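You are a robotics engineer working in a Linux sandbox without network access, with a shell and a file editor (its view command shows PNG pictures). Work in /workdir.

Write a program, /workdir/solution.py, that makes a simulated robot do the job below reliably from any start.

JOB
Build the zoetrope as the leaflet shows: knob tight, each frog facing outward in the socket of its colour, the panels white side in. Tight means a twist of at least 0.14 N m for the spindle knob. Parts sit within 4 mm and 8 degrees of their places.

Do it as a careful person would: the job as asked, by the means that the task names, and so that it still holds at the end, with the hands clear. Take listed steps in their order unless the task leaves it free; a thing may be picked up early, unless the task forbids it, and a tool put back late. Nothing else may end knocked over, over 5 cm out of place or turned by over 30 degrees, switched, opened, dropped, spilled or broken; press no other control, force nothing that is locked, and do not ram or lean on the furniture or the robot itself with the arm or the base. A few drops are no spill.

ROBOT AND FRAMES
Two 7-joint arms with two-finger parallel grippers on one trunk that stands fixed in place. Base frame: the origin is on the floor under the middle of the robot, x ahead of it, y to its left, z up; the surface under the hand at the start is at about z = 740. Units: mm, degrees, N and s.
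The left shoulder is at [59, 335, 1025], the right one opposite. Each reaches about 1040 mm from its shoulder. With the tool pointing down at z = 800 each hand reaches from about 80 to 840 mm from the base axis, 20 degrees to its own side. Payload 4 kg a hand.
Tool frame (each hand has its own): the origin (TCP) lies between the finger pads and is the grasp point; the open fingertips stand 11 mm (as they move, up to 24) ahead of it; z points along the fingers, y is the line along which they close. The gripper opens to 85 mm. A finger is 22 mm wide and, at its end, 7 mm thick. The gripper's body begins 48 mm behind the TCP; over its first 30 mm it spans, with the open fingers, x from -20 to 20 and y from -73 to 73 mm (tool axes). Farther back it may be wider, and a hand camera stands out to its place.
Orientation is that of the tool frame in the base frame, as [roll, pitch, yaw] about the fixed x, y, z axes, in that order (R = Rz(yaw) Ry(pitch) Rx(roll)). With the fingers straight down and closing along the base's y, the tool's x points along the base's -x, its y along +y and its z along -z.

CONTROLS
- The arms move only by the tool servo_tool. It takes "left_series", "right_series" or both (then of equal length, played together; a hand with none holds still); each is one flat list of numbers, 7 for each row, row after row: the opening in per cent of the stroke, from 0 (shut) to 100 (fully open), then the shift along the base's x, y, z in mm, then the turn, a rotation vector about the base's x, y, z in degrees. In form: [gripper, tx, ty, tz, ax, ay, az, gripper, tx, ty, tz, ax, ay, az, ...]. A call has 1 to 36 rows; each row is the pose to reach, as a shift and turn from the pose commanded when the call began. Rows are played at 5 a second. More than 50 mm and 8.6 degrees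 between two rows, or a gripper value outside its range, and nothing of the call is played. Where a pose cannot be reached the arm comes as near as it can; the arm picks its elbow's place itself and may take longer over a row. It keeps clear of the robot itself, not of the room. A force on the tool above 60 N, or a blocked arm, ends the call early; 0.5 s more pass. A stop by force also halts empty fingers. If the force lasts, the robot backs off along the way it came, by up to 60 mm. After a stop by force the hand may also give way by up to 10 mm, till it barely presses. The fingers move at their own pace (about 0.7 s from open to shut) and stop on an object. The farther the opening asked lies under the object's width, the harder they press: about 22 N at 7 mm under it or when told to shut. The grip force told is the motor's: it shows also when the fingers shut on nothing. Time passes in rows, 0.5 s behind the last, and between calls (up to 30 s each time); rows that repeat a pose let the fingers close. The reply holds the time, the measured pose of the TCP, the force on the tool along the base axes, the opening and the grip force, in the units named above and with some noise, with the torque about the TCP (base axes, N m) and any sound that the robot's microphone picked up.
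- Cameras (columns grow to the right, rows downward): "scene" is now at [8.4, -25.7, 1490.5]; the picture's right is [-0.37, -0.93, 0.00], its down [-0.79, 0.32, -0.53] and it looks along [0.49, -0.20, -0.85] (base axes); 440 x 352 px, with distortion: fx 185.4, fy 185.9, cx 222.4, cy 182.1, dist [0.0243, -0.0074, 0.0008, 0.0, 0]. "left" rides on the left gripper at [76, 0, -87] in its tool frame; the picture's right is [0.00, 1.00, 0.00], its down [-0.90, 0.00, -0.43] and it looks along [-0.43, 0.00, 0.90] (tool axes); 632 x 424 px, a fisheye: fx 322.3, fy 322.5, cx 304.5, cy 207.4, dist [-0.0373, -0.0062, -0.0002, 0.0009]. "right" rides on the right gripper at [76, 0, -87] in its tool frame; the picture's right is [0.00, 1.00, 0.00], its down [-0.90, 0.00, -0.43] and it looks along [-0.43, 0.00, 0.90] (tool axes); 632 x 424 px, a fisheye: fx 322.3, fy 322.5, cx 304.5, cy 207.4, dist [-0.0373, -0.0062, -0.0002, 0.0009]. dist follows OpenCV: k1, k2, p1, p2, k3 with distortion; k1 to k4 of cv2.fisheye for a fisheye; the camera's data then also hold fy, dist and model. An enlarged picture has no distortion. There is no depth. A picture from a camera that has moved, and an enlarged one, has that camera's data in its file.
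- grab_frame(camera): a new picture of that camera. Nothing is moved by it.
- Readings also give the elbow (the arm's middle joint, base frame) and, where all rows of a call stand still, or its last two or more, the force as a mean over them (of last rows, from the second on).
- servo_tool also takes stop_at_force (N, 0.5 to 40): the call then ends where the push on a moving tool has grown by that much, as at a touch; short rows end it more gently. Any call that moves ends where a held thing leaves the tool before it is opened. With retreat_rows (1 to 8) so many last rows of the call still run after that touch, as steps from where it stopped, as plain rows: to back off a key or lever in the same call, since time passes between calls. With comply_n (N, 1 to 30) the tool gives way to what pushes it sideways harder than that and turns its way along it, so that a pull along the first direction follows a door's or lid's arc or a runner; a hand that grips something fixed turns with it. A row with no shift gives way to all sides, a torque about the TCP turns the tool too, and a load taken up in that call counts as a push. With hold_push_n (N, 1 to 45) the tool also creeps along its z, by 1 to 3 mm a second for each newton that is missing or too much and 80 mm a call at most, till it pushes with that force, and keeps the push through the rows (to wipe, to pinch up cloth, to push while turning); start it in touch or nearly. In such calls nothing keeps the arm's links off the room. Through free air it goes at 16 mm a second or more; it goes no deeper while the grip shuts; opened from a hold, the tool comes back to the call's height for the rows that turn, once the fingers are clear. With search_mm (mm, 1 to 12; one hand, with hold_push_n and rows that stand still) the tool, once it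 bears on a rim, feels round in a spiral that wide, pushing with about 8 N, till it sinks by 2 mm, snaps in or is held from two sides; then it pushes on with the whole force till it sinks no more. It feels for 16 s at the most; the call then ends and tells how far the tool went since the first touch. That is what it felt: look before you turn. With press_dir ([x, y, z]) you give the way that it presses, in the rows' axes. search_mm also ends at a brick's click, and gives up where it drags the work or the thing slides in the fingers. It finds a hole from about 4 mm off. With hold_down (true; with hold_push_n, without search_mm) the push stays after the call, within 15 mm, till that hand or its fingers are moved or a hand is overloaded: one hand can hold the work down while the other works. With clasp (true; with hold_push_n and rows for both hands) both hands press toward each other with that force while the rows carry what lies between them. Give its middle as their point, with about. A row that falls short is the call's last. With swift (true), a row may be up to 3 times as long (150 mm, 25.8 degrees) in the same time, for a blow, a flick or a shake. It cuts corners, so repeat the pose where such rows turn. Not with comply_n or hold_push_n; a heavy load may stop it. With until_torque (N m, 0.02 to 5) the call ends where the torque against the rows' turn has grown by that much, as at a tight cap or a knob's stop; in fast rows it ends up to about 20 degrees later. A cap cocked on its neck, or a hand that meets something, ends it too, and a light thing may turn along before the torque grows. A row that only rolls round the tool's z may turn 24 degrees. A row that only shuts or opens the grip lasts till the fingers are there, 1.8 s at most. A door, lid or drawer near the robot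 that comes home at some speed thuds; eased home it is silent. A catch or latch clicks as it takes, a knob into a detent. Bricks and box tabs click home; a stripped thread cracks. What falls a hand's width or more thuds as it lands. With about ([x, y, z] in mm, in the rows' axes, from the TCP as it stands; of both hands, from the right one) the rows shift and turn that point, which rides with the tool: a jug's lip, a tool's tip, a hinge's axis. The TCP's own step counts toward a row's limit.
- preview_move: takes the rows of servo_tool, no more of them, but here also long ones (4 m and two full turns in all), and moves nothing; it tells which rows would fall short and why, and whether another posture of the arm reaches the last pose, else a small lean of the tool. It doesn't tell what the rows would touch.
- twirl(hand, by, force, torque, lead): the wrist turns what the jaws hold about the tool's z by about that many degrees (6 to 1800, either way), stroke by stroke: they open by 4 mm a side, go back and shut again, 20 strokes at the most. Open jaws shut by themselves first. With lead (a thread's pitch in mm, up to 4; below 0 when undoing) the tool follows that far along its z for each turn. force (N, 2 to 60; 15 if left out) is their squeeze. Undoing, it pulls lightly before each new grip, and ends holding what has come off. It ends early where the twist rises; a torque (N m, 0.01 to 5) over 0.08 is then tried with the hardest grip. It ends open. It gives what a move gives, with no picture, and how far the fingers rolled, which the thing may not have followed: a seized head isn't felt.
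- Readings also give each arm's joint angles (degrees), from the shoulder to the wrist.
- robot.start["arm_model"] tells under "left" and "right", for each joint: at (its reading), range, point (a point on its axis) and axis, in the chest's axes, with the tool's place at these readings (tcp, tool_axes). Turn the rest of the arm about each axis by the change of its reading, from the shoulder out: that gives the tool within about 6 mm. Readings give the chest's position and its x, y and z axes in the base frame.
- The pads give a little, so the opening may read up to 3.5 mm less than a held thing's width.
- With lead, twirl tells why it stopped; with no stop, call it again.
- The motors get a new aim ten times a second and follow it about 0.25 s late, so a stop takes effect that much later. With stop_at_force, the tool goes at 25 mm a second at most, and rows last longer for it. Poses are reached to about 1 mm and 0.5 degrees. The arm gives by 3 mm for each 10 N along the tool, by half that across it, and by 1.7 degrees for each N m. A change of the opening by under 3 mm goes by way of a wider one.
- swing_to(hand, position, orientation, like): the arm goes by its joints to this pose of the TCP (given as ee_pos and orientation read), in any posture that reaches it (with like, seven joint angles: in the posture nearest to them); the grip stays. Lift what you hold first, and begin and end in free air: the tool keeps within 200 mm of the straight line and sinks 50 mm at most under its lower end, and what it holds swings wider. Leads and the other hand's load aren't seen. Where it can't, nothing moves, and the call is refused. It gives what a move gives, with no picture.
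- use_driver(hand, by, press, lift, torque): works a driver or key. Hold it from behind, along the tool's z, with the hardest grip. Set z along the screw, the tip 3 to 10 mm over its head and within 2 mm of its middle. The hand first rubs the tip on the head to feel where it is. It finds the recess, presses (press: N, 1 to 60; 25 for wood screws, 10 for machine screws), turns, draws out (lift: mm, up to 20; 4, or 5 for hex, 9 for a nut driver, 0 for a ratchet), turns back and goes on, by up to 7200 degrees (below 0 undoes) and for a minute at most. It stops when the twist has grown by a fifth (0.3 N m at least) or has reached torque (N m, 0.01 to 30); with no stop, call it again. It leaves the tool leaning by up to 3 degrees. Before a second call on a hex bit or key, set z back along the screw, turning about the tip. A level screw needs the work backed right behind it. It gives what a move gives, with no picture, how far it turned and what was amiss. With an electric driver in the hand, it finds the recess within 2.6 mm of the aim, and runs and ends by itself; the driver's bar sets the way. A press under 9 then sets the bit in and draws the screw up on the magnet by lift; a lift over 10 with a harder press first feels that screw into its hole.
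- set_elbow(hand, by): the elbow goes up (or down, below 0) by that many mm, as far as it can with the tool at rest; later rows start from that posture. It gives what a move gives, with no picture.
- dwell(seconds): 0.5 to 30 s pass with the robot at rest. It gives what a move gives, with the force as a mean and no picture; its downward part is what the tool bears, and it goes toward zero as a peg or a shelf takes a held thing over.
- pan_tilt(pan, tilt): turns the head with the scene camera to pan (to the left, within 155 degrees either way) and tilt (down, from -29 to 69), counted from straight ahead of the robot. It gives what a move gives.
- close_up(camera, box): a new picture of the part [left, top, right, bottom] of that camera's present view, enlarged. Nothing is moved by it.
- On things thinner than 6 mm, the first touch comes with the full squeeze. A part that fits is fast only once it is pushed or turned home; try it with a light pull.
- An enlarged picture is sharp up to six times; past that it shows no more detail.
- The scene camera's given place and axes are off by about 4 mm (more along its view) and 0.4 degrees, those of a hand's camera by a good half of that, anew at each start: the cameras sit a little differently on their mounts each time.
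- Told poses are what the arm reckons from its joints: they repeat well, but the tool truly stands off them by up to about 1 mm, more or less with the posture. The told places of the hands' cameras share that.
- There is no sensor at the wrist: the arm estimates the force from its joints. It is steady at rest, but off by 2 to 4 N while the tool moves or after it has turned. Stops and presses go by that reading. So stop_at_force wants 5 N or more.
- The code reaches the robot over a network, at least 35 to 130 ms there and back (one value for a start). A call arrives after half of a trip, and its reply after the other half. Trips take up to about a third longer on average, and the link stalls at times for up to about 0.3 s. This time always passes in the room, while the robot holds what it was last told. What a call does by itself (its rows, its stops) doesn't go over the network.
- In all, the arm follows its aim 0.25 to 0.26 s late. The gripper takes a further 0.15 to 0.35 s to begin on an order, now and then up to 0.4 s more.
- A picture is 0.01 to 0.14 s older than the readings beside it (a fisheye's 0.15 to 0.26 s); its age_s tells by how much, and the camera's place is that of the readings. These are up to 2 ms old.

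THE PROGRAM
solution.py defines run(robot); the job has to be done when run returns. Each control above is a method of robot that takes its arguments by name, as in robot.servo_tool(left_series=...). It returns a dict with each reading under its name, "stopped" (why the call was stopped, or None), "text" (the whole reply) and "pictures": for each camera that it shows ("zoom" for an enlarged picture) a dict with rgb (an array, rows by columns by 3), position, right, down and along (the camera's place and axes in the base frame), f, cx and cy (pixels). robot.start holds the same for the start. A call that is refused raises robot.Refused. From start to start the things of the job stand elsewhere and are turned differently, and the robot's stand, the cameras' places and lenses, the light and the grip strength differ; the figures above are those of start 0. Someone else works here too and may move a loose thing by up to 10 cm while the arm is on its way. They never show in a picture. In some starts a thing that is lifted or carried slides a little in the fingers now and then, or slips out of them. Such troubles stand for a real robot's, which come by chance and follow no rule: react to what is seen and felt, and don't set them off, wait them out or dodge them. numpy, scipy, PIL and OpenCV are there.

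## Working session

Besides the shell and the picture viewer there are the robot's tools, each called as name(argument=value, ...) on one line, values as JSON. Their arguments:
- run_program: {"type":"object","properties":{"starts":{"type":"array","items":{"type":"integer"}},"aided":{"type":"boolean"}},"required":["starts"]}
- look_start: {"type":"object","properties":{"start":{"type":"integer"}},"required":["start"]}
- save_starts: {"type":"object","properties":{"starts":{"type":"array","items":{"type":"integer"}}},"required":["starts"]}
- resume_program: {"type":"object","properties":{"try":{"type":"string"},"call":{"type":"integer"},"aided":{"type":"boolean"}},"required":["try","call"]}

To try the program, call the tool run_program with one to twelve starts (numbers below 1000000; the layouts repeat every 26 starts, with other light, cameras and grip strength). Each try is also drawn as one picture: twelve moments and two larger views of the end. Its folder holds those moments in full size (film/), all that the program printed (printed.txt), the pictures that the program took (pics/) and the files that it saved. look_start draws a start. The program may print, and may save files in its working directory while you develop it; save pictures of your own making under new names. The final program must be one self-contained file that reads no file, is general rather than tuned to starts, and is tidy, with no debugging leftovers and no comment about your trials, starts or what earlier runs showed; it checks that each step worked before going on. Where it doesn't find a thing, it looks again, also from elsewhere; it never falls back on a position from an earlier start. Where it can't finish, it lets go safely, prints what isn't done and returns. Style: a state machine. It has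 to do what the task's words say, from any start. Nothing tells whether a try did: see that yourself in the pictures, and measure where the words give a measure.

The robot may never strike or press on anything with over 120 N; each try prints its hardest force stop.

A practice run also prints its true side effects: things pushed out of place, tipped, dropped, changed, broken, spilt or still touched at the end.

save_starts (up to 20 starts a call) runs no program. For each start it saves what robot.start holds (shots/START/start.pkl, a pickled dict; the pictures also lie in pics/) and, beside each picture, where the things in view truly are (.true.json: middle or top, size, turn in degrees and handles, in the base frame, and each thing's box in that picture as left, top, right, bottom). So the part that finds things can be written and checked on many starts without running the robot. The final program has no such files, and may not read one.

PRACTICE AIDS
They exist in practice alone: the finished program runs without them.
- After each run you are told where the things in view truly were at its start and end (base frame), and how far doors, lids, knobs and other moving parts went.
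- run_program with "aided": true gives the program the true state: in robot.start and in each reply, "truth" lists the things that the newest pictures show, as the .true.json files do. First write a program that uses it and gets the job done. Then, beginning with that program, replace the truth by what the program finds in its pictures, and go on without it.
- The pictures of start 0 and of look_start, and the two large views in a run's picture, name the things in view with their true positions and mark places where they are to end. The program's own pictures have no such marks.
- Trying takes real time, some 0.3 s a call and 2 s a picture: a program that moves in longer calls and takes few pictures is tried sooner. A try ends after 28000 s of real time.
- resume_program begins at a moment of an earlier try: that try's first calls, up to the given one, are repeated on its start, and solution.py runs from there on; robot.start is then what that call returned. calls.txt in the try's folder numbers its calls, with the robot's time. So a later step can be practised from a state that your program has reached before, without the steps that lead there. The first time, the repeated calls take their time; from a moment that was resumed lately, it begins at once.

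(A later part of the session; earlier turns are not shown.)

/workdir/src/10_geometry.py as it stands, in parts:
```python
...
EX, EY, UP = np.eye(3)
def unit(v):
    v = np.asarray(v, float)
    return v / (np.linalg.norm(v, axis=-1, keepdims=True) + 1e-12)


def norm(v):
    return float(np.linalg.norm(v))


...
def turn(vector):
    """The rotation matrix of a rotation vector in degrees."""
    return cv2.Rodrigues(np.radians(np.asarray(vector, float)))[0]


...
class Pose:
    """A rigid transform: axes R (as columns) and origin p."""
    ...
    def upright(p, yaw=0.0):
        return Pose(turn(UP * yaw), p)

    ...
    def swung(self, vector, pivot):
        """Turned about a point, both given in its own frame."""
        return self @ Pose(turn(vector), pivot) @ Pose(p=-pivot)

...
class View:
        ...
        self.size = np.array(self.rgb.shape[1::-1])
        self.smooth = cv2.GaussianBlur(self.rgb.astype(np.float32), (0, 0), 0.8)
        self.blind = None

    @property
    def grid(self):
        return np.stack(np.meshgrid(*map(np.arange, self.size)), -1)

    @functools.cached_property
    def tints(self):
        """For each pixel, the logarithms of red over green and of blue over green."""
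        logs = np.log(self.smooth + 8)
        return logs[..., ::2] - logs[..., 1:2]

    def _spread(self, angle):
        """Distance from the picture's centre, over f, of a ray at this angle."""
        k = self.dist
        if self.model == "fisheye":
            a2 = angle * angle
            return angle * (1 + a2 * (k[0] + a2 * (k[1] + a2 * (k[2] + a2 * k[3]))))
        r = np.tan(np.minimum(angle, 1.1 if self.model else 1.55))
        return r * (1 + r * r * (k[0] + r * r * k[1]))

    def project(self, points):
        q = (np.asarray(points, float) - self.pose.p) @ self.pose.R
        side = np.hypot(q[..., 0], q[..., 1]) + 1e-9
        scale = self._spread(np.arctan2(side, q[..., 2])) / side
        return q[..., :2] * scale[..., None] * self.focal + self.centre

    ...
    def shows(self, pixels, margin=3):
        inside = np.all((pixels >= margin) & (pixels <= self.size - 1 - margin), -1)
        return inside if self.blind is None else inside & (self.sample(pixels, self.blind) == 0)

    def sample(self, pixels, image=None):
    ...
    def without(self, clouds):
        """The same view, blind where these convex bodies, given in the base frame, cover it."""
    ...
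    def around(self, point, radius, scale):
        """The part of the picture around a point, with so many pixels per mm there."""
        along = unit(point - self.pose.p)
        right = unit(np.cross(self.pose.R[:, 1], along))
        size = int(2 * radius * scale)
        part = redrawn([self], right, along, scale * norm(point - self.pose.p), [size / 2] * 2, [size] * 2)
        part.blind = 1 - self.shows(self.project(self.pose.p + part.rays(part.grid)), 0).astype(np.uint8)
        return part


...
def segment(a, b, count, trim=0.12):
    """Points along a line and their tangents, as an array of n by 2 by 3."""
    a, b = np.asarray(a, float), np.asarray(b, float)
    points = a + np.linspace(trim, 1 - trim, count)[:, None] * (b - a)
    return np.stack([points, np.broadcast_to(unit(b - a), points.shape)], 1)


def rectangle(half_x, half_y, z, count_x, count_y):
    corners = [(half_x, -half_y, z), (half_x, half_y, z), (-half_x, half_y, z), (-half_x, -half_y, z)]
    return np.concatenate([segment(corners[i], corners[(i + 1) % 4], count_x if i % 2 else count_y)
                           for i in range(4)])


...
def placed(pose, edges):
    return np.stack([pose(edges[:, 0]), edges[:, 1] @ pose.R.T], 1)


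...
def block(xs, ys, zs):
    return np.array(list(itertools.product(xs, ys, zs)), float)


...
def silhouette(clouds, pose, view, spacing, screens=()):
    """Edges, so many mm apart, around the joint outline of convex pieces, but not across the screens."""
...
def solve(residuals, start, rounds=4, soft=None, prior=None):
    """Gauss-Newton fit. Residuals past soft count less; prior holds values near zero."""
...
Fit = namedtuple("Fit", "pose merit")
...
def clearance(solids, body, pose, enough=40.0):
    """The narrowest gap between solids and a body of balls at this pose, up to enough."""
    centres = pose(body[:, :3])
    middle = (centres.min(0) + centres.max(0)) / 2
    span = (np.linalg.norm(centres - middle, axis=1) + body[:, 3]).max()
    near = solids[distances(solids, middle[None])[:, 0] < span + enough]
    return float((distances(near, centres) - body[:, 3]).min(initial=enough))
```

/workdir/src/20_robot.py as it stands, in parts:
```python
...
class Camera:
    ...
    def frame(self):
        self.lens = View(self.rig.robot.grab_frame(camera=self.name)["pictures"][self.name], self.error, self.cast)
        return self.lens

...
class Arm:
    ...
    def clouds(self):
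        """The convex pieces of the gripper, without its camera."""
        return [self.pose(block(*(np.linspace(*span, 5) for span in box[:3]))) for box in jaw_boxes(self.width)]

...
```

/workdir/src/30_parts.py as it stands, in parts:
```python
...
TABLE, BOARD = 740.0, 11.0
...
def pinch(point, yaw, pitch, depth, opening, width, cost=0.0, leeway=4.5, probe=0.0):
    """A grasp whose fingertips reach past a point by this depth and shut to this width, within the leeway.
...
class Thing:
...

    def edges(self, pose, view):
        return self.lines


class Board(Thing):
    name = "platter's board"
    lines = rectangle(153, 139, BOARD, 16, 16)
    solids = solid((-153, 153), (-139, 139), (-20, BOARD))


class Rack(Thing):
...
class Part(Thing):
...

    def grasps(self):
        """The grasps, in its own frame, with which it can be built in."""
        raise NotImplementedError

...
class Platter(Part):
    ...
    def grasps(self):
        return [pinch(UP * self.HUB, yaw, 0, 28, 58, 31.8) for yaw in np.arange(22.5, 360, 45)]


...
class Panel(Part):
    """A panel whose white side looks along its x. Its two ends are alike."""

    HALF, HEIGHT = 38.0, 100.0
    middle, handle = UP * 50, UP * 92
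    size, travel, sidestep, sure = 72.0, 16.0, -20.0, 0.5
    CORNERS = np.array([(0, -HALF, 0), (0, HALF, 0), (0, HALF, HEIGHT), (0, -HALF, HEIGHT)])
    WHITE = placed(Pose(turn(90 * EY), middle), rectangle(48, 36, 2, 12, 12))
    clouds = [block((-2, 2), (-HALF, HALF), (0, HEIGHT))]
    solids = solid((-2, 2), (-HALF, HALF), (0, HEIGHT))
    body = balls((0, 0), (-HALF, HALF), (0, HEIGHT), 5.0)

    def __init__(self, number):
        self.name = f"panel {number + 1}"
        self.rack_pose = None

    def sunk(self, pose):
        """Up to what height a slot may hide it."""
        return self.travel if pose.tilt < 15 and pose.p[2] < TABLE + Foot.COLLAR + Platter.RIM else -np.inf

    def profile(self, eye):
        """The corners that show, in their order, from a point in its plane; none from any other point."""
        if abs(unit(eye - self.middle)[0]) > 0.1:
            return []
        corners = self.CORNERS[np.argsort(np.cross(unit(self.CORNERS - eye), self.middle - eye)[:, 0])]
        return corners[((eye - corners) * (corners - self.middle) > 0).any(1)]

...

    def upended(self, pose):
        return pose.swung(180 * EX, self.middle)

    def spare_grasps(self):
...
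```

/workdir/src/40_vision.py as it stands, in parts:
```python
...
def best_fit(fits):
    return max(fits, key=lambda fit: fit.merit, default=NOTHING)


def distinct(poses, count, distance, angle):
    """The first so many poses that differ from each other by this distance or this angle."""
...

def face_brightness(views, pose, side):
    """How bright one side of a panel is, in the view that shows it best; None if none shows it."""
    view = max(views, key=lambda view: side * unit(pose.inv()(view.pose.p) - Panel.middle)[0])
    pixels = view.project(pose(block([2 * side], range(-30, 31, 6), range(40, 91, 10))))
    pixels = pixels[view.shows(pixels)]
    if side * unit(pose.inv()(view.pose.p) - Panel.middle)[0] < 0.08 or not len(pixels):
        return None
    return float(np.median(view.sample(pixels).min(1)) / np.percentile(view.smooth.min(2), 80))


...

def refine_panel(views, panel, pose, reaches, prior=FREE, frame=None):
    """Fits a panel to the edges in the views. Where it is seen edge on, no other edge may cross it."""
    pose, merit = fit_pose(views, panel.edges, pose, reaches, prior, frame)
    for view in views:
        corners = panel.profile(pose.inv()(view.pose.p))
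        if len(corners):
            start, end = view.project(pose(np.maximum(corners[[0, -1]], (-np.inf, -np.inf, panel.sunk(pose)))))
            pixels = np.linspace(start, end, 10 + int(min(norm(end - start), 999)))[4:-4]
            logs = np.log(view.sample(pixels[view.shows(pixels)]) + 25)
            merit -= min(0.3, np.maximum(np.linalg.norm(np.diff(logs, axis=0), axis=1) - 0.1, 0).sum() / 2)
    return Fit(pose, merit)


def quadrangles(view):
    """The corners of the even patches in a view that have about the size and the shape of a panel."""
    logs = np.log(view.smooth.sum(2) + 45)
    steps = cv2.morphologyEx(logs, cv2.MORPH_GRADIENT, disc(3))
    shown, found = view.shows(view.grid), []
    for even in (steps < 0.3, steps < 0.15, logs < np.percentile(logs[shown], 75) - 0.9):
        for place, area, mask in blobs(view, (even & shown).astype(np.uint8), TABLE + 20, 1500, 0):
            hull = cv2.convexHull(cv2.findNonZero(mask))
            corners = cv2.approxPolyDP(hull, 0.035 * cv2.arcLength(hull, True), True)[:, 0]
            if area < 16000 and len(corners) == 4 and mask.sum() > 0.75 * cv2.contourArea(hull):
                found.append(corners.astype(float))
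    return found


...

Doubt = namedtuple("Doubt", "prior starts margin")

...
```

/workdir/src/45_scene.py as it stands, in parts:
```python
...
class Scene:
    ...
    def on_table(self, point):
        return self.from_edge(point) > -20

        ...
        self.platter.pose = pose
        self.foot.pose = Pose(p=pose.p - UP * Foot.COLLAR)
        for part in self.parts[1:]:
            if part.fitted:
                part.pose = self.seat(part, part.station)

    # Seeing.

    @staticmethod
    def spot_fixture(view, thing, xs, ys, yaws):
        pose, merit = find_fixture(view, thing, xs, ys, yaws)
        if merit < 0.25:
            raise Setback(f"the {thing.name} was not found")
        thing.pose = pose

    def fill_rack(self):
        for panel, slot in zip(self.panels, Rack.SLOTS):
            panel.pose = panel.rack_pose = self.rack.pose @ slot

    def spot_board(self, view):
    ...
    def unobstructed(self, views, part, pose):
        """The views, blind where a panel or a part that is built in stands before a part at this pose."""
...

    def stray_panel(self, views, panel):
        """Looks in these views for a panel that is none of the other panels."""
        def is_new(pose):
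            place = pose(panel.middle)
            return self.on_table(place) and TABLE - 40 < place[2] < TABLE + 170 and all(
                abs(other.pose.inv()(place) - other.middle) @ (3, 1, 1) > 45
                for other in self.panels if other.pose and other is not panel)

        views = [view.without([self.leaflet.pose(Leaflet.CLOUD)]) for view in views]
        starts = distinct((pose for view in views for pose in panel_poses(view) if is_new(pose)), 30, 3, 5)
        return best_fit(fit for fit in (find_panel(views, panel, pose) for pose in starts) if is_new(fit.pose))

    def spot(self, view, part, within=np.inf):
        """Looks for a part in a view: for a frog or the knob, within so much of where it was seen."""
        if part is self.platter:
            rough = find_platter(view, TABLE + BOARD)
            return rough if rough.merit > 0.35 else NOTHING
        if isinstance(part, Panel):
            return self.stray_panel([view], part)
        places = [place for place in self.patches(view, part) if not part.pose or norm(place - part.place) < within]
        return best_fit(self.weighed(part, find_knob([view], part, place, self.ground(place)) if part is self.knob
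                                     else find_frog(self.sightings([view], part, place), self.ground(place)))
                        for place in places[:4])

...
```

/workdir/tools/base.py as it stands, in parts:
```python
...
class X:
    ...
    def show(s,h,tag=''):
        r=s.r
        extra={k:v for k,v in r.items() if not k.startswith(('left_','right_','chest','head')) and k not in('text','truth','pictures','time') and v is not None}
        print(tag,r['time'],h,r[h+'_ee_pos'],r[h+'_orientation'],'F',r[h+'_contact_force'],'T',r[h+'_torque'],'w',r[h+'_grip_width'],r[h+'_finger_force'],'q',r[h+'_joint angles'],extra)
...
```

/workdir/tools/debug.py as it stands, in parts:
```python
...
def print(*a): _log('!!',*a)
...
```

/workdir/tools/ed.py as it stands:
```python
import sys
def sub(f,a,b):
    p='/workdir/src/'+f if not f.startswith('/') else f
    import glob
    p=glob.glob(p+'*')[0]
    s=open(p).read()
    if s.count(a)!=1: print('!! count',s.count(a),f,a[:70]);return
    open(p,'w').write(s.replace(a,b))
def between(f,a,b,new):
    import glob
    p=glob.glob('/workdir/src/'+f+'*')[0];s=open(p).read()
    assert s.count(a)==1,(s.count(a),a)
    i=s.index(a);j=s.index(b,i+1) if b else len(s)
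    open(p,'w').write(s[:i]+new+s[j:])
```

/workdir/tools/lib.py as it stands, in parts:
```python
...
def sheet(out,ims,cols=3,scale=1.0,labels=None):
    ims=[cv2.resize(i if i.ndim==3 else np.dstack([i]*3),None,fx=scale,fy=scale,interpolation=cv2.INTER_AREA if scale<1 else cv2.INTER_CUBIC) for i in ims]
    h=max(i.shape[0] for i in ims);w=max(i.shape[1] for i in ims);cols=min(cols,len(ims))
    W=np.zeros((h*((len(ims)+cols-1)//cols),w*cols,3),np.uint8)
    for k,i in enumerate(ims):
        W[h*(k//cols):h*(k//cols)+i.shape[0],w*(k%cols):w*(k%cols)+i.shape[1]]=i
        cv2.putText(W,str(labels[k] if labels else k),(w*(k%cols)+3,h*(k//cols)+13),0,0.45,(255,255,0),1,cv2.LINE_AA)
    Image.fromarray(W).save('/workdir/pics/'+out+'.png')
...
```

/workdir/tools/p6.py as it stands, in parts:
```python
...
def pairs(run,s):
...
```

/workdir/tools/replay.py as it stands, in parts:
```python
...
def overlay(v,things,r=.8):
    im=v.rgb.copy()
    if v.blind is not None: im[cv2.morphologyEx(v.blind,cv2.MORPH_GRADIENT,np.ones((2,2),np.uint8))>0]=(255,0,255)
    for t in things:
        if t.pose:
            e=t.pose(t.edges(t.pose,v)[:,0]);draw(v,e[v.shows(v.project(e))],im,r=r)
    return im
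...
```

```bash
cd /workdir/tools && cat > /tmp/e.py <<'E'
from ed import *
between('40','''def face_brightness''','''def refine_panel''','''def face_brightness(views, pose, side, heights=range(40, 81, 10)):
    """How bright one side of a panel is at these heights, in the view that shows it best; None if none shows it."""
    view = max(views, key=lambda view: side * unit(pose.inv()(view.pose.p) - Panel.middle)[0])
    pixels = view.project(pose(block([2 * side], range(-30, 31, 6), heights)))
    pixels = pixels[view.shows(pixels)]
    if side * unit(pose.inv()(view.pose.p) - Panel.middle)[0] < 0.08 or not len(pixels):
        return None
    return float(np.median(view.sample(pixels).min(1)) / view.pale)


def white_side_first(views, pose):
    """The pose of a panel, turned so that its x looks out of the side that is white."""
    front, back = (face_brightness(views, pose, side) for side in (1, -1))
    if (Panel.DARK if front is None else front) >= (Panel.DARK if back is None else back):
        return pose
    return pose @ Pose.upright((0, 0, 0), 180)


def right_way_up(views, pose):
    """The pose of a panel, white side first, and upended if that side shows its black band at the top."""
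    pose = white_side_first(views, pose)
    foot, top = (face_brightness(views, pose, 1, np.add(middle, (-3, 0, 3))) for middle in (10, 90))
    return Panel.upended(pose) if None not in (foot, top) and foot > 1.5 * top else pose


def panel_likeness(views, pose):
    """How much of a panel at this pose would be black or white as it should."""
    matches = []
    for view in views:
        side = np.sign(pose.inv()(view.pose.p)[0])
        points = block([2 * side], range(-32, 33, 8), range(26, 75, 8) if side > 0 else range(6, 95, 8))
        pixels = view.project(pose(points))
        pixels = pixels[view.shows(pixels)]
        dark = view.sample(pixels).max(1) < Panel.DARK * view.pale
        grey = abs(view.sample(pixels, view.tints)).max(1) < 0.22
        matches += list(grey & (dark == (side < 0)))
    return sum(matches) / max(len(matches), 50)


''')
between('40','''def quadrangles''','''Doubt = namedtuple''','''def corners(view):
    """Where two long straight edges meet in a view: the ray there, and a ray to a point on either edge."""
    logs = np.clip(80 * np.log(view.smooth.mean(2) / 12 + 1), 0, 255).astype(np.uint8)
    lines = cv2.createLineSegmentDetector().detect(logs)[0]
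    lines = np.zeros((0, 2, 2)) if lines is None else lines.reshape(-1, 2, 2).astype(float)
    scale, found = view.scale(view.pose(UP * 280)), []
    lines = [line for line in lines if norm(line[1] - line[0]) > 14 * scale and view.shows(line.mean(0)[None])[0]]
    ends = lines + [line[::-1] for line in lines]
    for (a, far_a), (b, far_b) in itertools.permutations(ends, 2):
        sides = np.array([unit(far_a - a), unit(far_b - b)]) if abs(a - b).max() < 16 * scale else np.zeros((2, 2))
        if np.linalg.det(sides) > 0.3:
            corner = a + sides[0] * np.linalg.solve(sides.T, b - a)[0]
            found.append(view.rays(np.array([corner, far_a, far_b])))
    return found


def panel_poses(views):
    """The poses that a panel could have at each right-angled corner that both views show."""
    eyes = np.array([view.pose.p for view in views])
    for rays in map(np.array, itertools.product(*map(corners, views))):
        ranges, miss = np.linalg.lstsq(rays[:, 0].T * (1, -1), eyes[1] - eyes[0], rcond=None)[:2]
        if miss.sum() > 9 or not 120 < ranges[0] < 450:
            continue
        planes = unit(np.cross(rays[:, :1], rays[:, 1:]))
        sure = np.linalg.norm(np.cross(*planes), axis=1).argmax()
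        first = unit(np.cross(*planes[:, sure]))
        second = unit(np.cross(first, planes[0, 1 - sure]))
        if abs(second @ planes[1, 1 - sure]) < 0.05:
            sides = [side * np.sign(np.cross(rays[0, 0], side) @ planes[0, k])
                     for side, k in ((first, sure), (second, 1 - sure))]
            for y, z in (sides, sides[::-1]):
                yield Pose(np.c_[np.cross(y, z), y, z], eyes[0] + ranges[0] * rays[0, 0] + Panel.HALF * y)


def find_panel(views, panel, pose):
    """A panel near a rough pose; where its band does not show, its upper end is taken for its top."""
    views = [view.around(pose(panel.middle), 100, min(3.0, view.scale(pose(panel.middle)))) for view in views]
    pose = white_side_first(views, pose if pose.tilt < 90 else panel.upended(pose))
    pose, _ = refine_panel(views, panel, pose, (6, 4, 3))
    pose, merit = refine_panel(views, panel, right_way_up(views, pose), (3, 2, 1))
    return Fit(pose, merit * panel_likeness(views, pose) ** 2)


''')
sub('10','''    @functools.cached_property
    def tints(self):''','''    @functools.cached_property
    def pale(self):
        """How bright the paler things in the picture are."""
        return np.percentile(self.smooth.min(2), 80)

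    @functools.cached_property
    def tints(self):''')
sub('10','''        part.blind = 1 - self.shows(self.project(self.pose.p + part.rays(part.grid)), 0).astype(np.uint8)
''','''        part.blind = 1 - self.shows(self.project(self.pose.p + part.rays(part.grid)), 0).astype(np.uint8)
        part.pale = self.pale
''')
sub('30','''    """A panel whose white side looks along its x. Its two ends are alike."""

    HALF, HEIGHT = 38.0, 100.0
''','''    """A panel whose white side, with a black band at its foot, looks along its x."""

    HALF, HEIGHT, DARK = 38.0, 100.0, 0.55
''')
sub('30','''    WHITE = placed(Pose(turn(90 * EY), middle), rectangle(48, 36, 2, 12, 12))
''','''    WHITE = np.concatenate([segment((2, y, 18), (2, y, 98), 10) for y in (-36, 36)]
                           + [segment((2, -36, 98), (2, 36, 98), 12)])
''')
sub('30','''    def upended(self, pose):
        return pose.swung(180 * EX, self.middle)
''','''    @staticmethod
    def upended(pose):
        return pose.swung(180 * EX, Panel.middle)
''')
between('45','''    def stray_panel''','''    def spot(self''','''    def stray_panel(self, views, panel):
        """Looks in two views for a panel that rests on something and is none of the other panels."""
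        solids = self.solids(panel)

        def is_likely(pose, error):
            return (self.on_table(pose(panel.middle)) and -5 - error < clearance(solids, panel.body, pose) < 8 + error
                    and all(abs(other.pose.inv()(pose(panel.middle)) - other.middle) @ (3, 1, 1) > 45
                            for other in self.panels if other.pose and other is not panel))

        likeness = {pose: panel_likeness(views, white_side_first(views, pose))
                    for pose in panel_poses(views) if is_likely(pose, 16)}
        starts = distinct(sorted(likeness, key=likeness.get, reverse=True), 20, 4, 6)
        fits = (find_panel(self.unobstructed(views, panel, pose), panel, pose) for pose in starts)
        return best_fit(fit for fit in fits if is_likely(fit.pose, 4))

''')
E
PYTHONPATH=$PYTHONPATH:. python3 /tmp/e.py
cat > p10.py <<'E'
from p6 import *
ims=[];lb=[];rows=[]
for s in map(int,sys.argv[1:]):
    for c in pairs(23,s):
        sc,p,V=c['scene'],c['part'],c['views'];t=time.time();f=sc.stray_panel(V,p);t=time.time()-t
        e=min([f.pose(p.middle)-t['centre'] for t in c['truth']] or [np.ones(3)*99],key=norm) if f.pose else np.ones(3)*99
        inv=[t for t in c['inview'] if t['centre'][2]!=828];ok=norm(e)<5
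        rows.append((bool(inv),ok,f.merit,t))
        if inv and not(ok and f.merit>.7) or not ok and f.merit>.35:
            print(c['key'],c['name'][:3],len(inv),'%.2f'%f.merit,f.pose and f.pose(p.middle).round(),e.round(),'%.1fs'%t);p.pose=f.pose;ims.append(overlay(V[1],[p],1.2));p.pose=None;lb.append('%s %.2f'%(c['key'],f.merit))
print('good',sorted(round(r[2],2) for r in rows if r[1]));print('false',sorted(round(r[2],2) for r in rows if not r[1] and r[2]>.2));print('time',np.mean([r[3] for r in rows]),max(r[3] for r in rows))
sheet('a',ims[:20],5,.58,lb)
E
python3 p10.py 59 61 65 69 77 | sed 's/np.float64//g'
```

```text
Still running in the background as job /tmp/bash_jobs.1000/b639fad03701 (pid 8813).
```

```bash
cat /tmp/bash_jobs.1000/b639fad03701/std* | sed 's/[()]//g'
```

```text
59, 99, 0 LOC 1 0.24 [317. 235. 823.] [-75.  48.  35.] 9.7s
59, 120, 0 LOC 1 0.21 [384. 209. 789.] [-22.  31.  14.] 2.3s
59, 138, 0 LOC 1 0.00 None [99. 99. 99.] 2.1s
59, 146, 0 LOC 1 0.35 [469. 232. 591.] [  63.   54. -184.] 3.8s
59, 167, 0 LOC 1 0.15 [ 367. -122.  806.] [   6. -108.   57.] 10.7s
59, 177, 0 LOC 2 0.62 [407.  33. 755.] [ 1. -1. -0.] 6.4s
59, 193, 0 LOC 2 0.22 [ 402. -194.  866.] [  41. -180.  117.] 10.5s
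59, 200, 0 LOC 2 0.51 [359. -16. 752.] [-2. -2.  3.] 8.7s
59, 206, 0 LOC 2 0.40 [399. -52. 865.] [ 38. -38. 116.] 7.4s
59, 216, 0 INS 1 0.32 [527. -50. 861.] [121. -84. 106.] 14.4s
59, 218, 0 LOC 2 0.65 [446. -17. 820.] [-12.  -0.  -8.] 9.9s
59, 220, 0 LOC 0 0.35 [ 531. -184.  834.] [ 170. -170.   85.] 15.5s
61, 117, 0 LOC 0 0.44 [584. 311. 823.] [181. 287.  48.] 8.8s
61, 172, 0 LOC 2 0.00 None [99. 99. 99.] 0.6s
61, 202, 0 LOC 0 0.48 [372. 187. 789.] [24. 24. 33.] 6.6s
61, 209, 0 LOC 1 0.34 [379.   5. 777.] [ 24. -39.  27.] 7.1s
61, 241, 0 LOC 0 0.40 [370. -74. 925.] [99. 99. 99.] 8.8s
61, 256, 0 INS 0 0.51 [ 572. -130.  850.] [99. 99. 99.] 9.7s
65, 127, 0 SEA 0 0.42 [510.  25. 910.] [99. 99. 99.] 16.8s
65, 198, 0 LOC 0 0.36 [ 760. -131.  578.] [  85.   17. -250.] 10.4s
65, 200, 0 SEA 0 0.58 [518.  78. 792.] [99. 99. 99.] 21.2s
65, 206, 0 LOC 0 0.49 [547.  10. 864.] [99. 99. 99.] 8.9s
65, 211, 0 SEA 0 0.50 [542.   9. 862.] [99. 99. 99.] 24.6s
69, 199, 0 LOC 0 0.55 [ 516. -235.  751.] [15. -7.  2.] 7.6s
69, 202, 0 LOC 0 0.42 [553. 318. 762.] [-32. 139.   2.] 9.0s
69, 209, 0 LOC 0 0.41 [ 315. -311.  765.] [-186.  -83.   16.] 7.0s
69, 212, 0 LOC 1 0.60 [ 500. -228.  756.] [-1.  0.  7.] 4.6s
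69, 217, 0 LOC 1 0.62 [ 516. -239.  751.] [ 15. -11.   2.] 6.9s
69, 230, 0 LOC 1 0.58 [ 499. -226.  748.] [-2.  2. -1.] 6.3s
69, 244, 0 LOC 1 0.54 [ 500. -229.  747.] [-1. -1. -2.] 7.4s
69, 246, 0 LOC 0 0.58 [ 511. -219.  753.] [10.  9.  4.] 6.8s
69, 248, 0 LOC 1 0.62 [ 515. -236.  757.] [14. -8.  8.] 10.0s
77, 137, 0 LOC 1 0.52 [402. 445. 833.] [19. 77. 64.] 7.1s
77, 158, 0 LOC 1 0.57 [383. 368. 764.] [ 0.  0. -5.] 5.3s
77, 178, 0 LOC 1 0.65 [383. 367. 768.] [ 0. -1. -1.] 7.9s
77, 194, 0 LOC 1 0.66 [384. 371. 769.] [ 1.  3. -0.] 6.5s
77, 198, 0 LOC 1 0.51 [385. 368. 767.] [ 2. -0. -2.] 8.3s
77, 212, 0 LOC 1 0.59 [383. 369. 767.] [ 0.  1. -2.] 9.1s
77, 215, 0 LOC 1 0.56 [367. 371. 764.] [-16.   3.  -5.] 8.7s
77, 218, 0 LOC 1 0.55 [385. 368. 771.] [ 2. -0.  2.] 8.7s
77, 247, 0 LOC 0 0.37 [763. 149. 862.] [ 380. -219.   93.] 11.6s
77, 252, 0 LOC 0 0.65 [525.  10. 821.] [ 0. -0. -7.] 8.9s
good [0.51, 0.51, 0.54, 0.55, 0.58, 0.59, 0.62, 0.65, 0.66, 0.7, 0.74, 0.76, 0.85, 0.85, 0.86, 0.88, 0.89, 0.89, 0.93, 0.93, 0.96, 0.97, 0.98, 0.99, 0.99, 1.0]
false [0.2, 0.21, 0.21, 0.21, 0.21, 0.22, 0.22, 0.24, 0.24, 0.24, 0.26, 0.28, 0.29, 0.31, 0.31, 0.32, 0.32, 0.34, 0.34, 0.34, 0.34, 0.34, 0.35, 0.35, 0.35, 0.35, 0.36, 0.37, 0.4, 0.4, 0.41, 0.42, 0.42, 0.44, 0.48, 0.49, 0.5, 0.51, 0.52, 0.55, 0.56, 0.57, 0.58, 0.58, 0.6, 0.62, 0.62, 0.65, 0.65]
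time 7.207809818202052 24.62640643119812
```

View /workdir/pics/a.png

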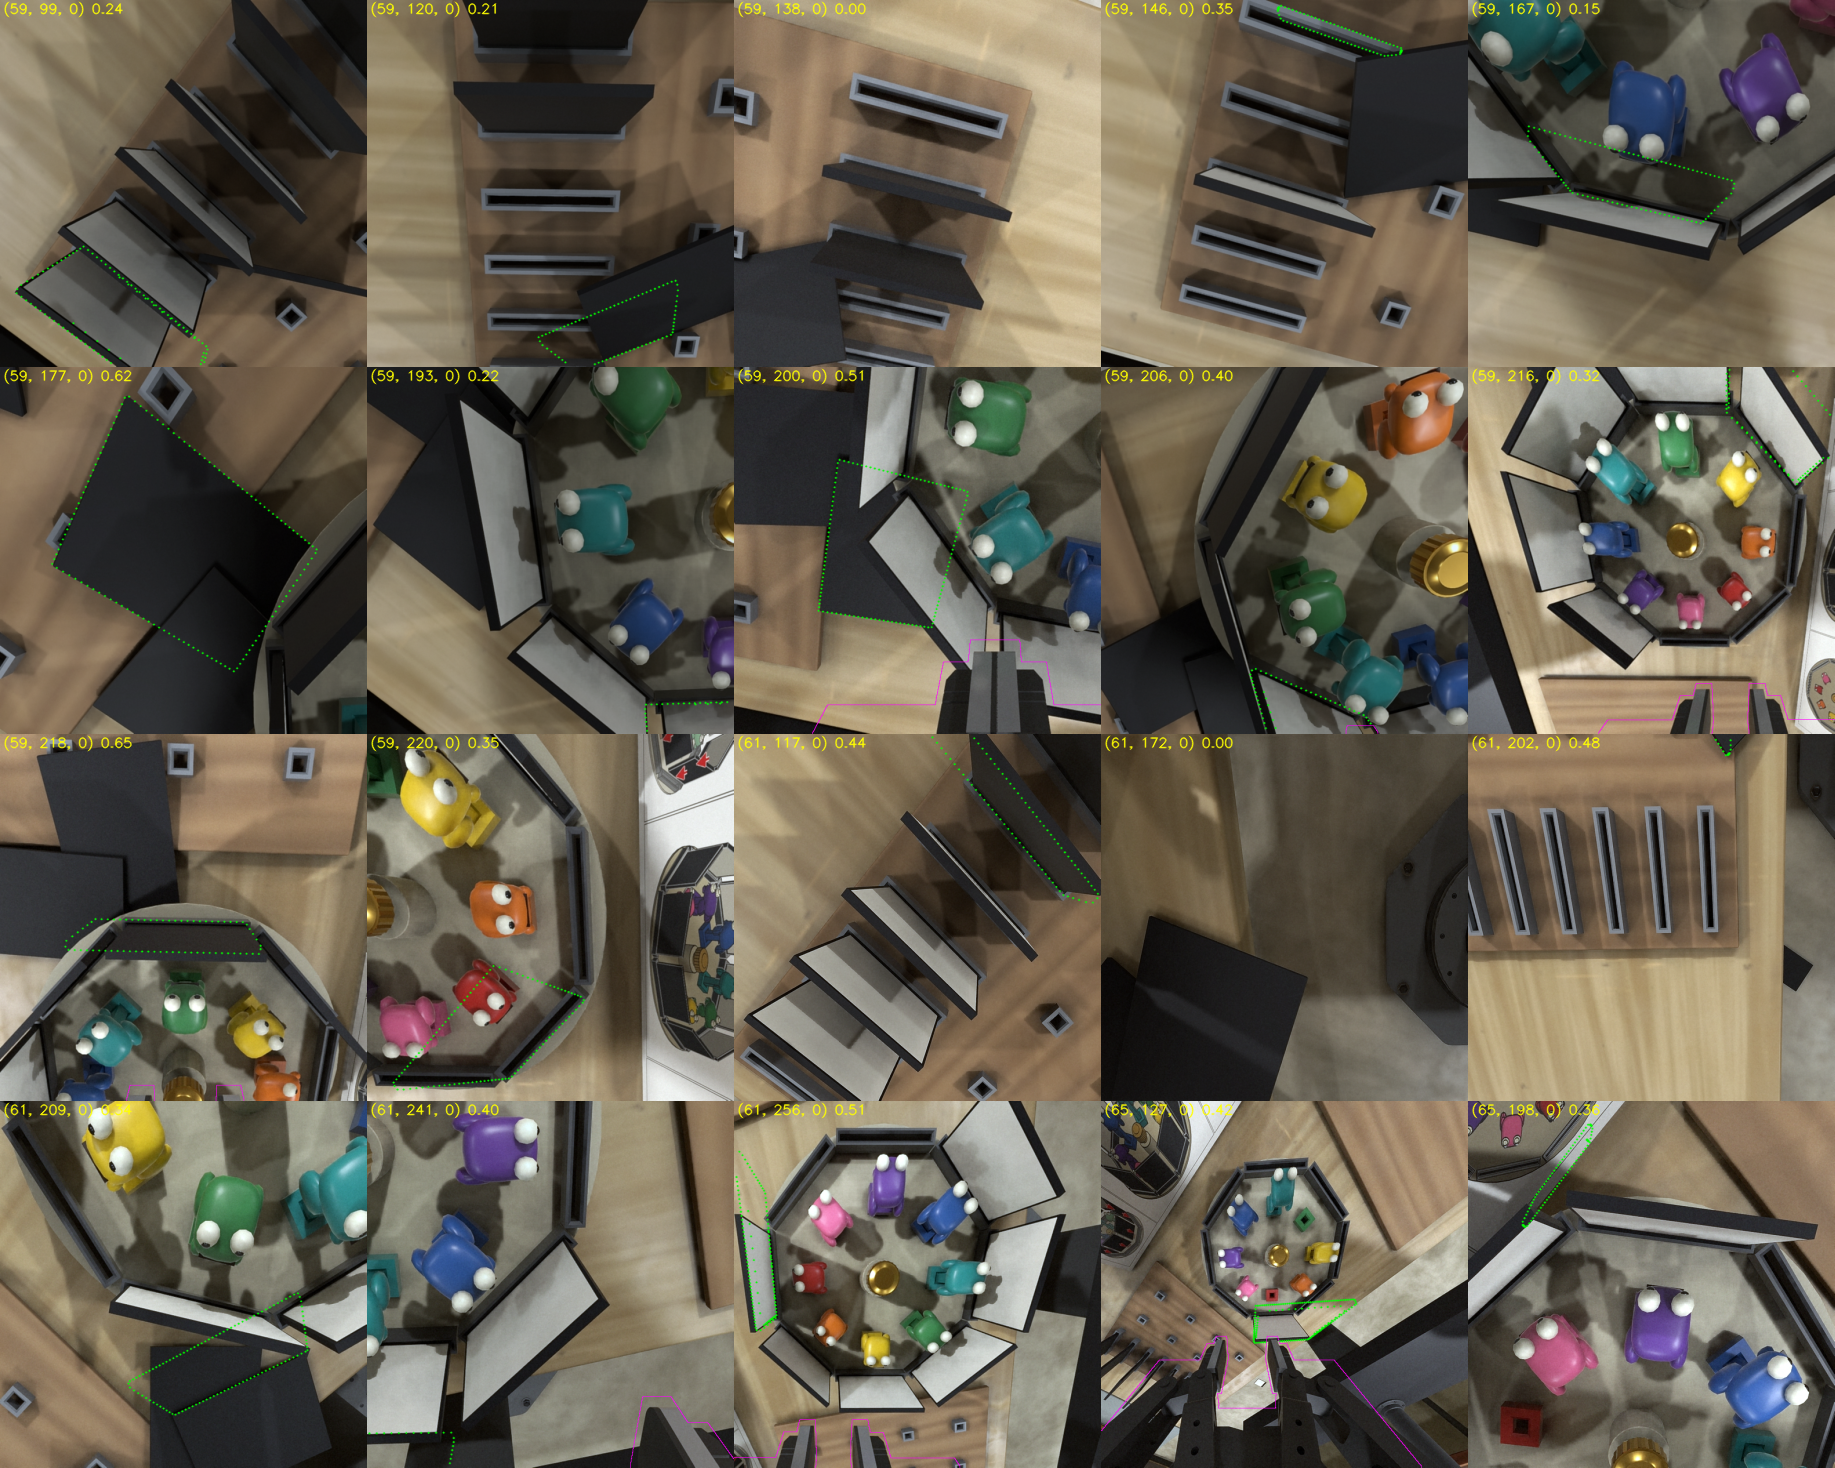

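```bash
cd /workdir/tools && cat > /tmp/t.py <<'E'
from p6 import *
ims=[]
for s,ks in ((69,(212,230)),(77,(178,194))):
  for c in pairs(23,s):
    if c['key'][1] in ks and c['inview']:
        V,p=c['views'],c['part'];f=c['scene'].stray_panel(V,p);p.pose=f.pose
        print(c['key'],f.merit,f.pose(p.middle),c['inview'][0]['centre'],panel_likeness(V,f.pose))
        for v in V: ims.append(overlay(v.around(p.place,70,3.3),[p],.6))
        for v in V[:1]:
            print(v.sample(v.project(f.pose(block([2],[0],np.r_[-2:24,94:103])))).mean(1).round().astype(int))
            print(v.sample(v.project(f.pose(block([2],np.r_[-41:-32,33:42],[50])))).mean(1).round().astype(int))
sheet('a',ims,4,1)
E
PYTHONPATH=$PYTHONPATH:. python3 /tmp/t.py
```

```text
(69, 212, 0) 0.5974025974025974 [ 499.9 -227.8  756.1] [501.0, -228.0, 749.0] 1.0
[ 92  83  62  40  29  23  19  19  18  19  19  21  22  22  20  19  20  20  20  20  21  35 122 185 188 186 239 240 241 242 221  74  72  94  99]
[ 95  90  68 106 197 216 213 213 213 211 212 211 212 215 217 173  46  16]
(69, 230, 0) 0.5784313725490197 [ 498.5 -226.4  747.6] [501.0, -228.0, 749.0] 1.0
[ 87  73  54  42  31  20  18  19  20  20  20  20  21  21  20  20  20  21  21  21  35 111 179 190 189 191 244 246 246 247 247 247 219  72  52]
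[ 99  85  73 147 213 220 220 219 216 214 215 216 218 219 216 135  39  39]
(77, 178, 0) 0.6515837104072398 [383.1 367.1 768. ] [383.0, 368.0, 769.0] 1.0
[  9  16  30  41  43  44  44  42  42  42  42  42  44  44  44  43  44  47  61 137 227 249 249 250 250 250 250 250 250 250 249 236 180 120 132]
[ 48  45  43  46  78 173 242 250 250 251 251 251 248 215 126 115 143 145]
(77, 194, 0) 0.6584507042253521 [383.9 370.7 768.8] [383.0, 368.0, 769.0] 1.0
[  7   9  22  38  42  41  41  41  41  41  42  42  43  43  43  42  43  44  58 137 228 249 250 250 250 250 251 251 251 251 250 220 129  97 123]
[ 69  58  97 215 250 251 251 251 251 251 251 250 245 207 124  76  84  90]
```

View /workdir/pics/a.png

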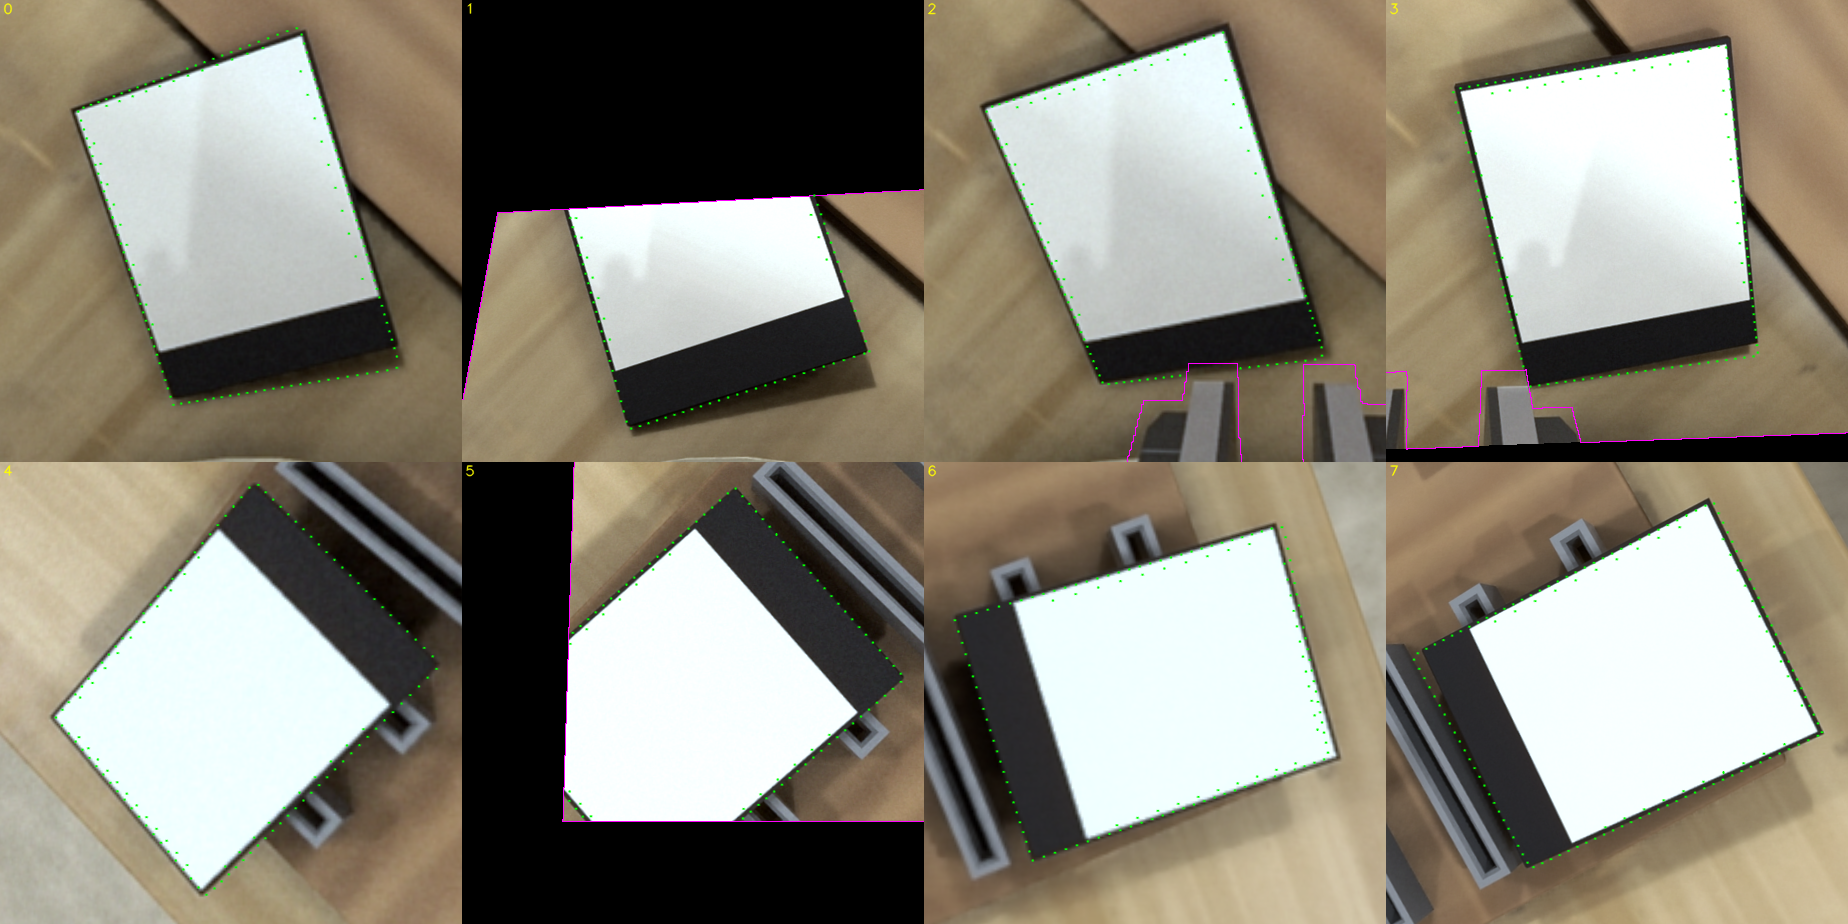

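```bash
cd /workdir/tools && cat > /tmp/e.py <<'E'
from ed import *
between('30','''    WHITE = np.concatenate([segment((2, y, 18)''','''    clouds = [block((-2, 2), (-HALF''','''    WHITE = placed(Pose(turn(90 * EY), UP * 58), rectangle(41, 37, 2, 16, 16))
''')
sub('30','''    HALF, HEIGHT, DARK = 38.0, 100.0, 0.55
''','''    HALF, HEIGHT, BAND, DARK = 38.0, 100.0, 17.0, 0.55
''')
between('30','''    def edges(self, pose, view):
        """Seen edge on''','''    def grasps(self):
        return [pinch(self.handle''','''    def edges(self, pose, view):
        """Seen edge on, its corners count much. Seen from the front, the white outshines its thin black frame."""
        eye = pose.inv()(view.pose.p)
        facing, outline = unit(eye - self.middle)[0], silhouette(self.clouds, pose, view, 3.0)
        white = self.WHITE[self.WHITE[:, 0, 2] > (0 if facing > 0.55 else self.BAND + 1 if facing > 0.1 else np.inf)]
        edges = np.concatenate([white, outline[(outline[:, 0, 2] < self.BAND) | (facing < 0.55)]]
                               + [segment(corner - EX, corner + EX, 16) for corner in self.profile(eye)])
        return edges[edges[:, 0, 2] > self.sunk(pose)]

''')
between('45','''    def stray_panel''','''    def spot(self''','''    def stray_panel(self, views, panel):
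        """Looks in two views for a panel that rests on something and is none of the other panels."""
        solids, others = self.solids(panel), [other for other in self.panels if other.pose and other is not panel]
        unexplained = [view.without([other.pose(other.clouds[0]) for other in others]) for view in views]

        def likeness(pose, error):
            rests = -5 - error < clearance(solids, panel.body, pose) < 6 + error
            return panel_likeness(unexplained, pose) if rests and self.on_table(pose(panel.middle)) else 0.0

        rough = [white_side_first(views, pose) for pose in panel_poses(views) if pose(panel.middle)[2] > TABLE - 20]
        rough = sorted((Fit(pose, likeness(pose, 16)) for pose in rough), key=lambda fit: -fit.merit)
        fits = [find_panel(self.unobstructed(views, panel, pose), panel, pose)
                for pose in distinct((pose for pose, merit in rough if merit > 0.5), 12, 4, 6)]
        return best_fit(Fit(pose, merit * likeness(pose, 4) ** 2) for pose, merit in fits)

''')
sub('40','''    pose, merit = refine_panel(views, panel, right_way_up(views, pose), (3, 2, 1))
    return Fit(pose, merit * panel_likeness(views, pose) ** 2)
''','''    return refine_panel(views, panel, right_way_up(views, pose), (4, 2, 1))
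''')
sub('40','''    pose = white_side_first(views, pose if pose.tilt < 90 else panel.upended(pose))
    pose, _ = refine_panel(views, panel, pose, (6, 4, 3))
''','''    pose = right_way_up(views, pose if pose.tilt < 90 else panel.upended(pose))
    pose, _ = refine_panel(views, panel, pose, (7, 5, 3))
''')
sub('40','return sum(matches) / max(len(matches), 50)','return sum(matches) / max(len(matches), 80)')
E
PYTHONPATH=$PYTHONPATH:. python3 /tmp/e.py; sed -i "s/^sheet('a',ims\[:20\]/sheet('a'+sys.argv[1],ims[:20]/" p10.py
(python3 p10.py 59 61 65 > /tmp/o1 2>&1 &  python3 p10.py 69 77 > /tmp/o2 2>&1; wait); cat /tmp/o1 /tmp/o2 | sed 's/np.float64//g;s/[()]//g'
```

```text
59, 99, 0 LOC 1 0.00 [277. 244. 776.] [-115.   57.  -12.] 3.5s
59, 120, 0 LOC 1 0.23 [385. 209. 789.] [-21.  31.  14.] 1.4s
59, 138, 0 LOC 1 0.00 None [99. 99. 99.] 0.4s
59, 146, 0 LOC 1 0.00 None [99. 99. 99.] 0.6s
59, 167, 0 LOC 1 0.65 [ 359. -125.  814.] [  -2. -111.   65.] 8.2s
59, 177, 0 LOC 2 0.60 [407.  33. 755.] [ 1. -1. -0.] 8.6s
59, 193, 0 LOC 2 0.14 [ 405. -189.  798.] [  44. -175.   49.] 11.9s
59, 200, 0 LOC 2 0.60 [359. -16. 750.] [-2. -2.  1.] 9.0s
59, 206, 0 LOC 2 0.13 [429. -17. 880.] [ 23. -51. 125.] 7.1s
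59, 213, 0 LOC 0 0.35 [ 390. -206.  806.] [  29. -192.   57.] 4.2s
59, 216, 0 INS 1 0.33 [ 540. -186.  785.] [ 179. -172.   36.] 15.0s
61, 172, 0 LOC 2 0.00 None [99. 99. 99.] 0.8s
61, 202, 0 LOC 0 0.48 [371. 187. 787.] [23. 24. 31.] 2.1s
61, 209, 0 LOC 1 0.32 [363.   4. 771.] [  8. -40.  21.] 4.2s
65, 127, 0 SEA 0 0.41 [457. -17. 844.] [99. 99. 99.] 17.8s
65, 164, 0 LOC 0 0.35 [741. 364. 773.] [331. 302.  31.] 3.7s
65, 200, 0 SEA 0 0.41 [752.  -8. 884.] [99. 99. 99.] 17.8s
good [0.6, 0.6, 0.82, 0.85, 0.89, 0.89, 0.97, 0.97, 0.99, 1.0]
false [0.2, 0.21, 0.21, 0.23, 0.29, 0.31, 0.32, 0.33, 0.33, 0.33, 0.34, 0.35, 0.35, 0.41, 0.41, 0.48, 0.65]
time 5.250306924184163 20.112484216690063
69, 199, 0 LOC 0 0.62 [ 515. -235.  750.] [14. -7.  1.] 5.7s
69, 202, 0 LOC 0 0.35 [507. 324. 763.] [-78. 145.   3.] 8.2s
69, 209, 0 LOC 0 0.54 [ 515. -237.  749.] [14. -9. -0.] 8.0s
69, 212, 0 LOC 1 0.72 [ 514. -237.  746.] [13. -9. -3.] 4.9s
69, 217, 0 LOC 1 0.78 [ 515. -238.  747.] [ 14. -10.  -2.] 9.3s
69, 242, 0 INS 0 0.39 [325. -38. 838.] [-176.  190.   89.] 12.2s
69, 246, 0 LOC 0 0.72 [ 514. -236.  748.] [13. -8. -1.] 7.7s
69, 248, 0 LOC 1 0.55 [ 516. -235.  760.] [15. -7. 11.] 9.6s
77, 137, 0 LOC 1 0.28 [400. 393. 787.] [17. 25. 18.] 6.0s
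77, 252, 0 LOC 0 0.62 [525.   9. 821.] [ 0. -1. -7.] 8.8s
good [0.75, 0.82, 0.82, 0.85, 0.85, 0.86, 0.88, 0.89, 0.9, 0.9, 0.92, 0.92, 0.92, 0.93, 0.96, 0.97, 0.99, 1.0, 1.0]
false [0.22, 0.28, 0.29, 0.33, 0.35, 0.39, 0.54, 0.55, 0.62, 0.62, 0.72, 0.72, 0.78]
time 6.193463715639981 14.784554243087769
```

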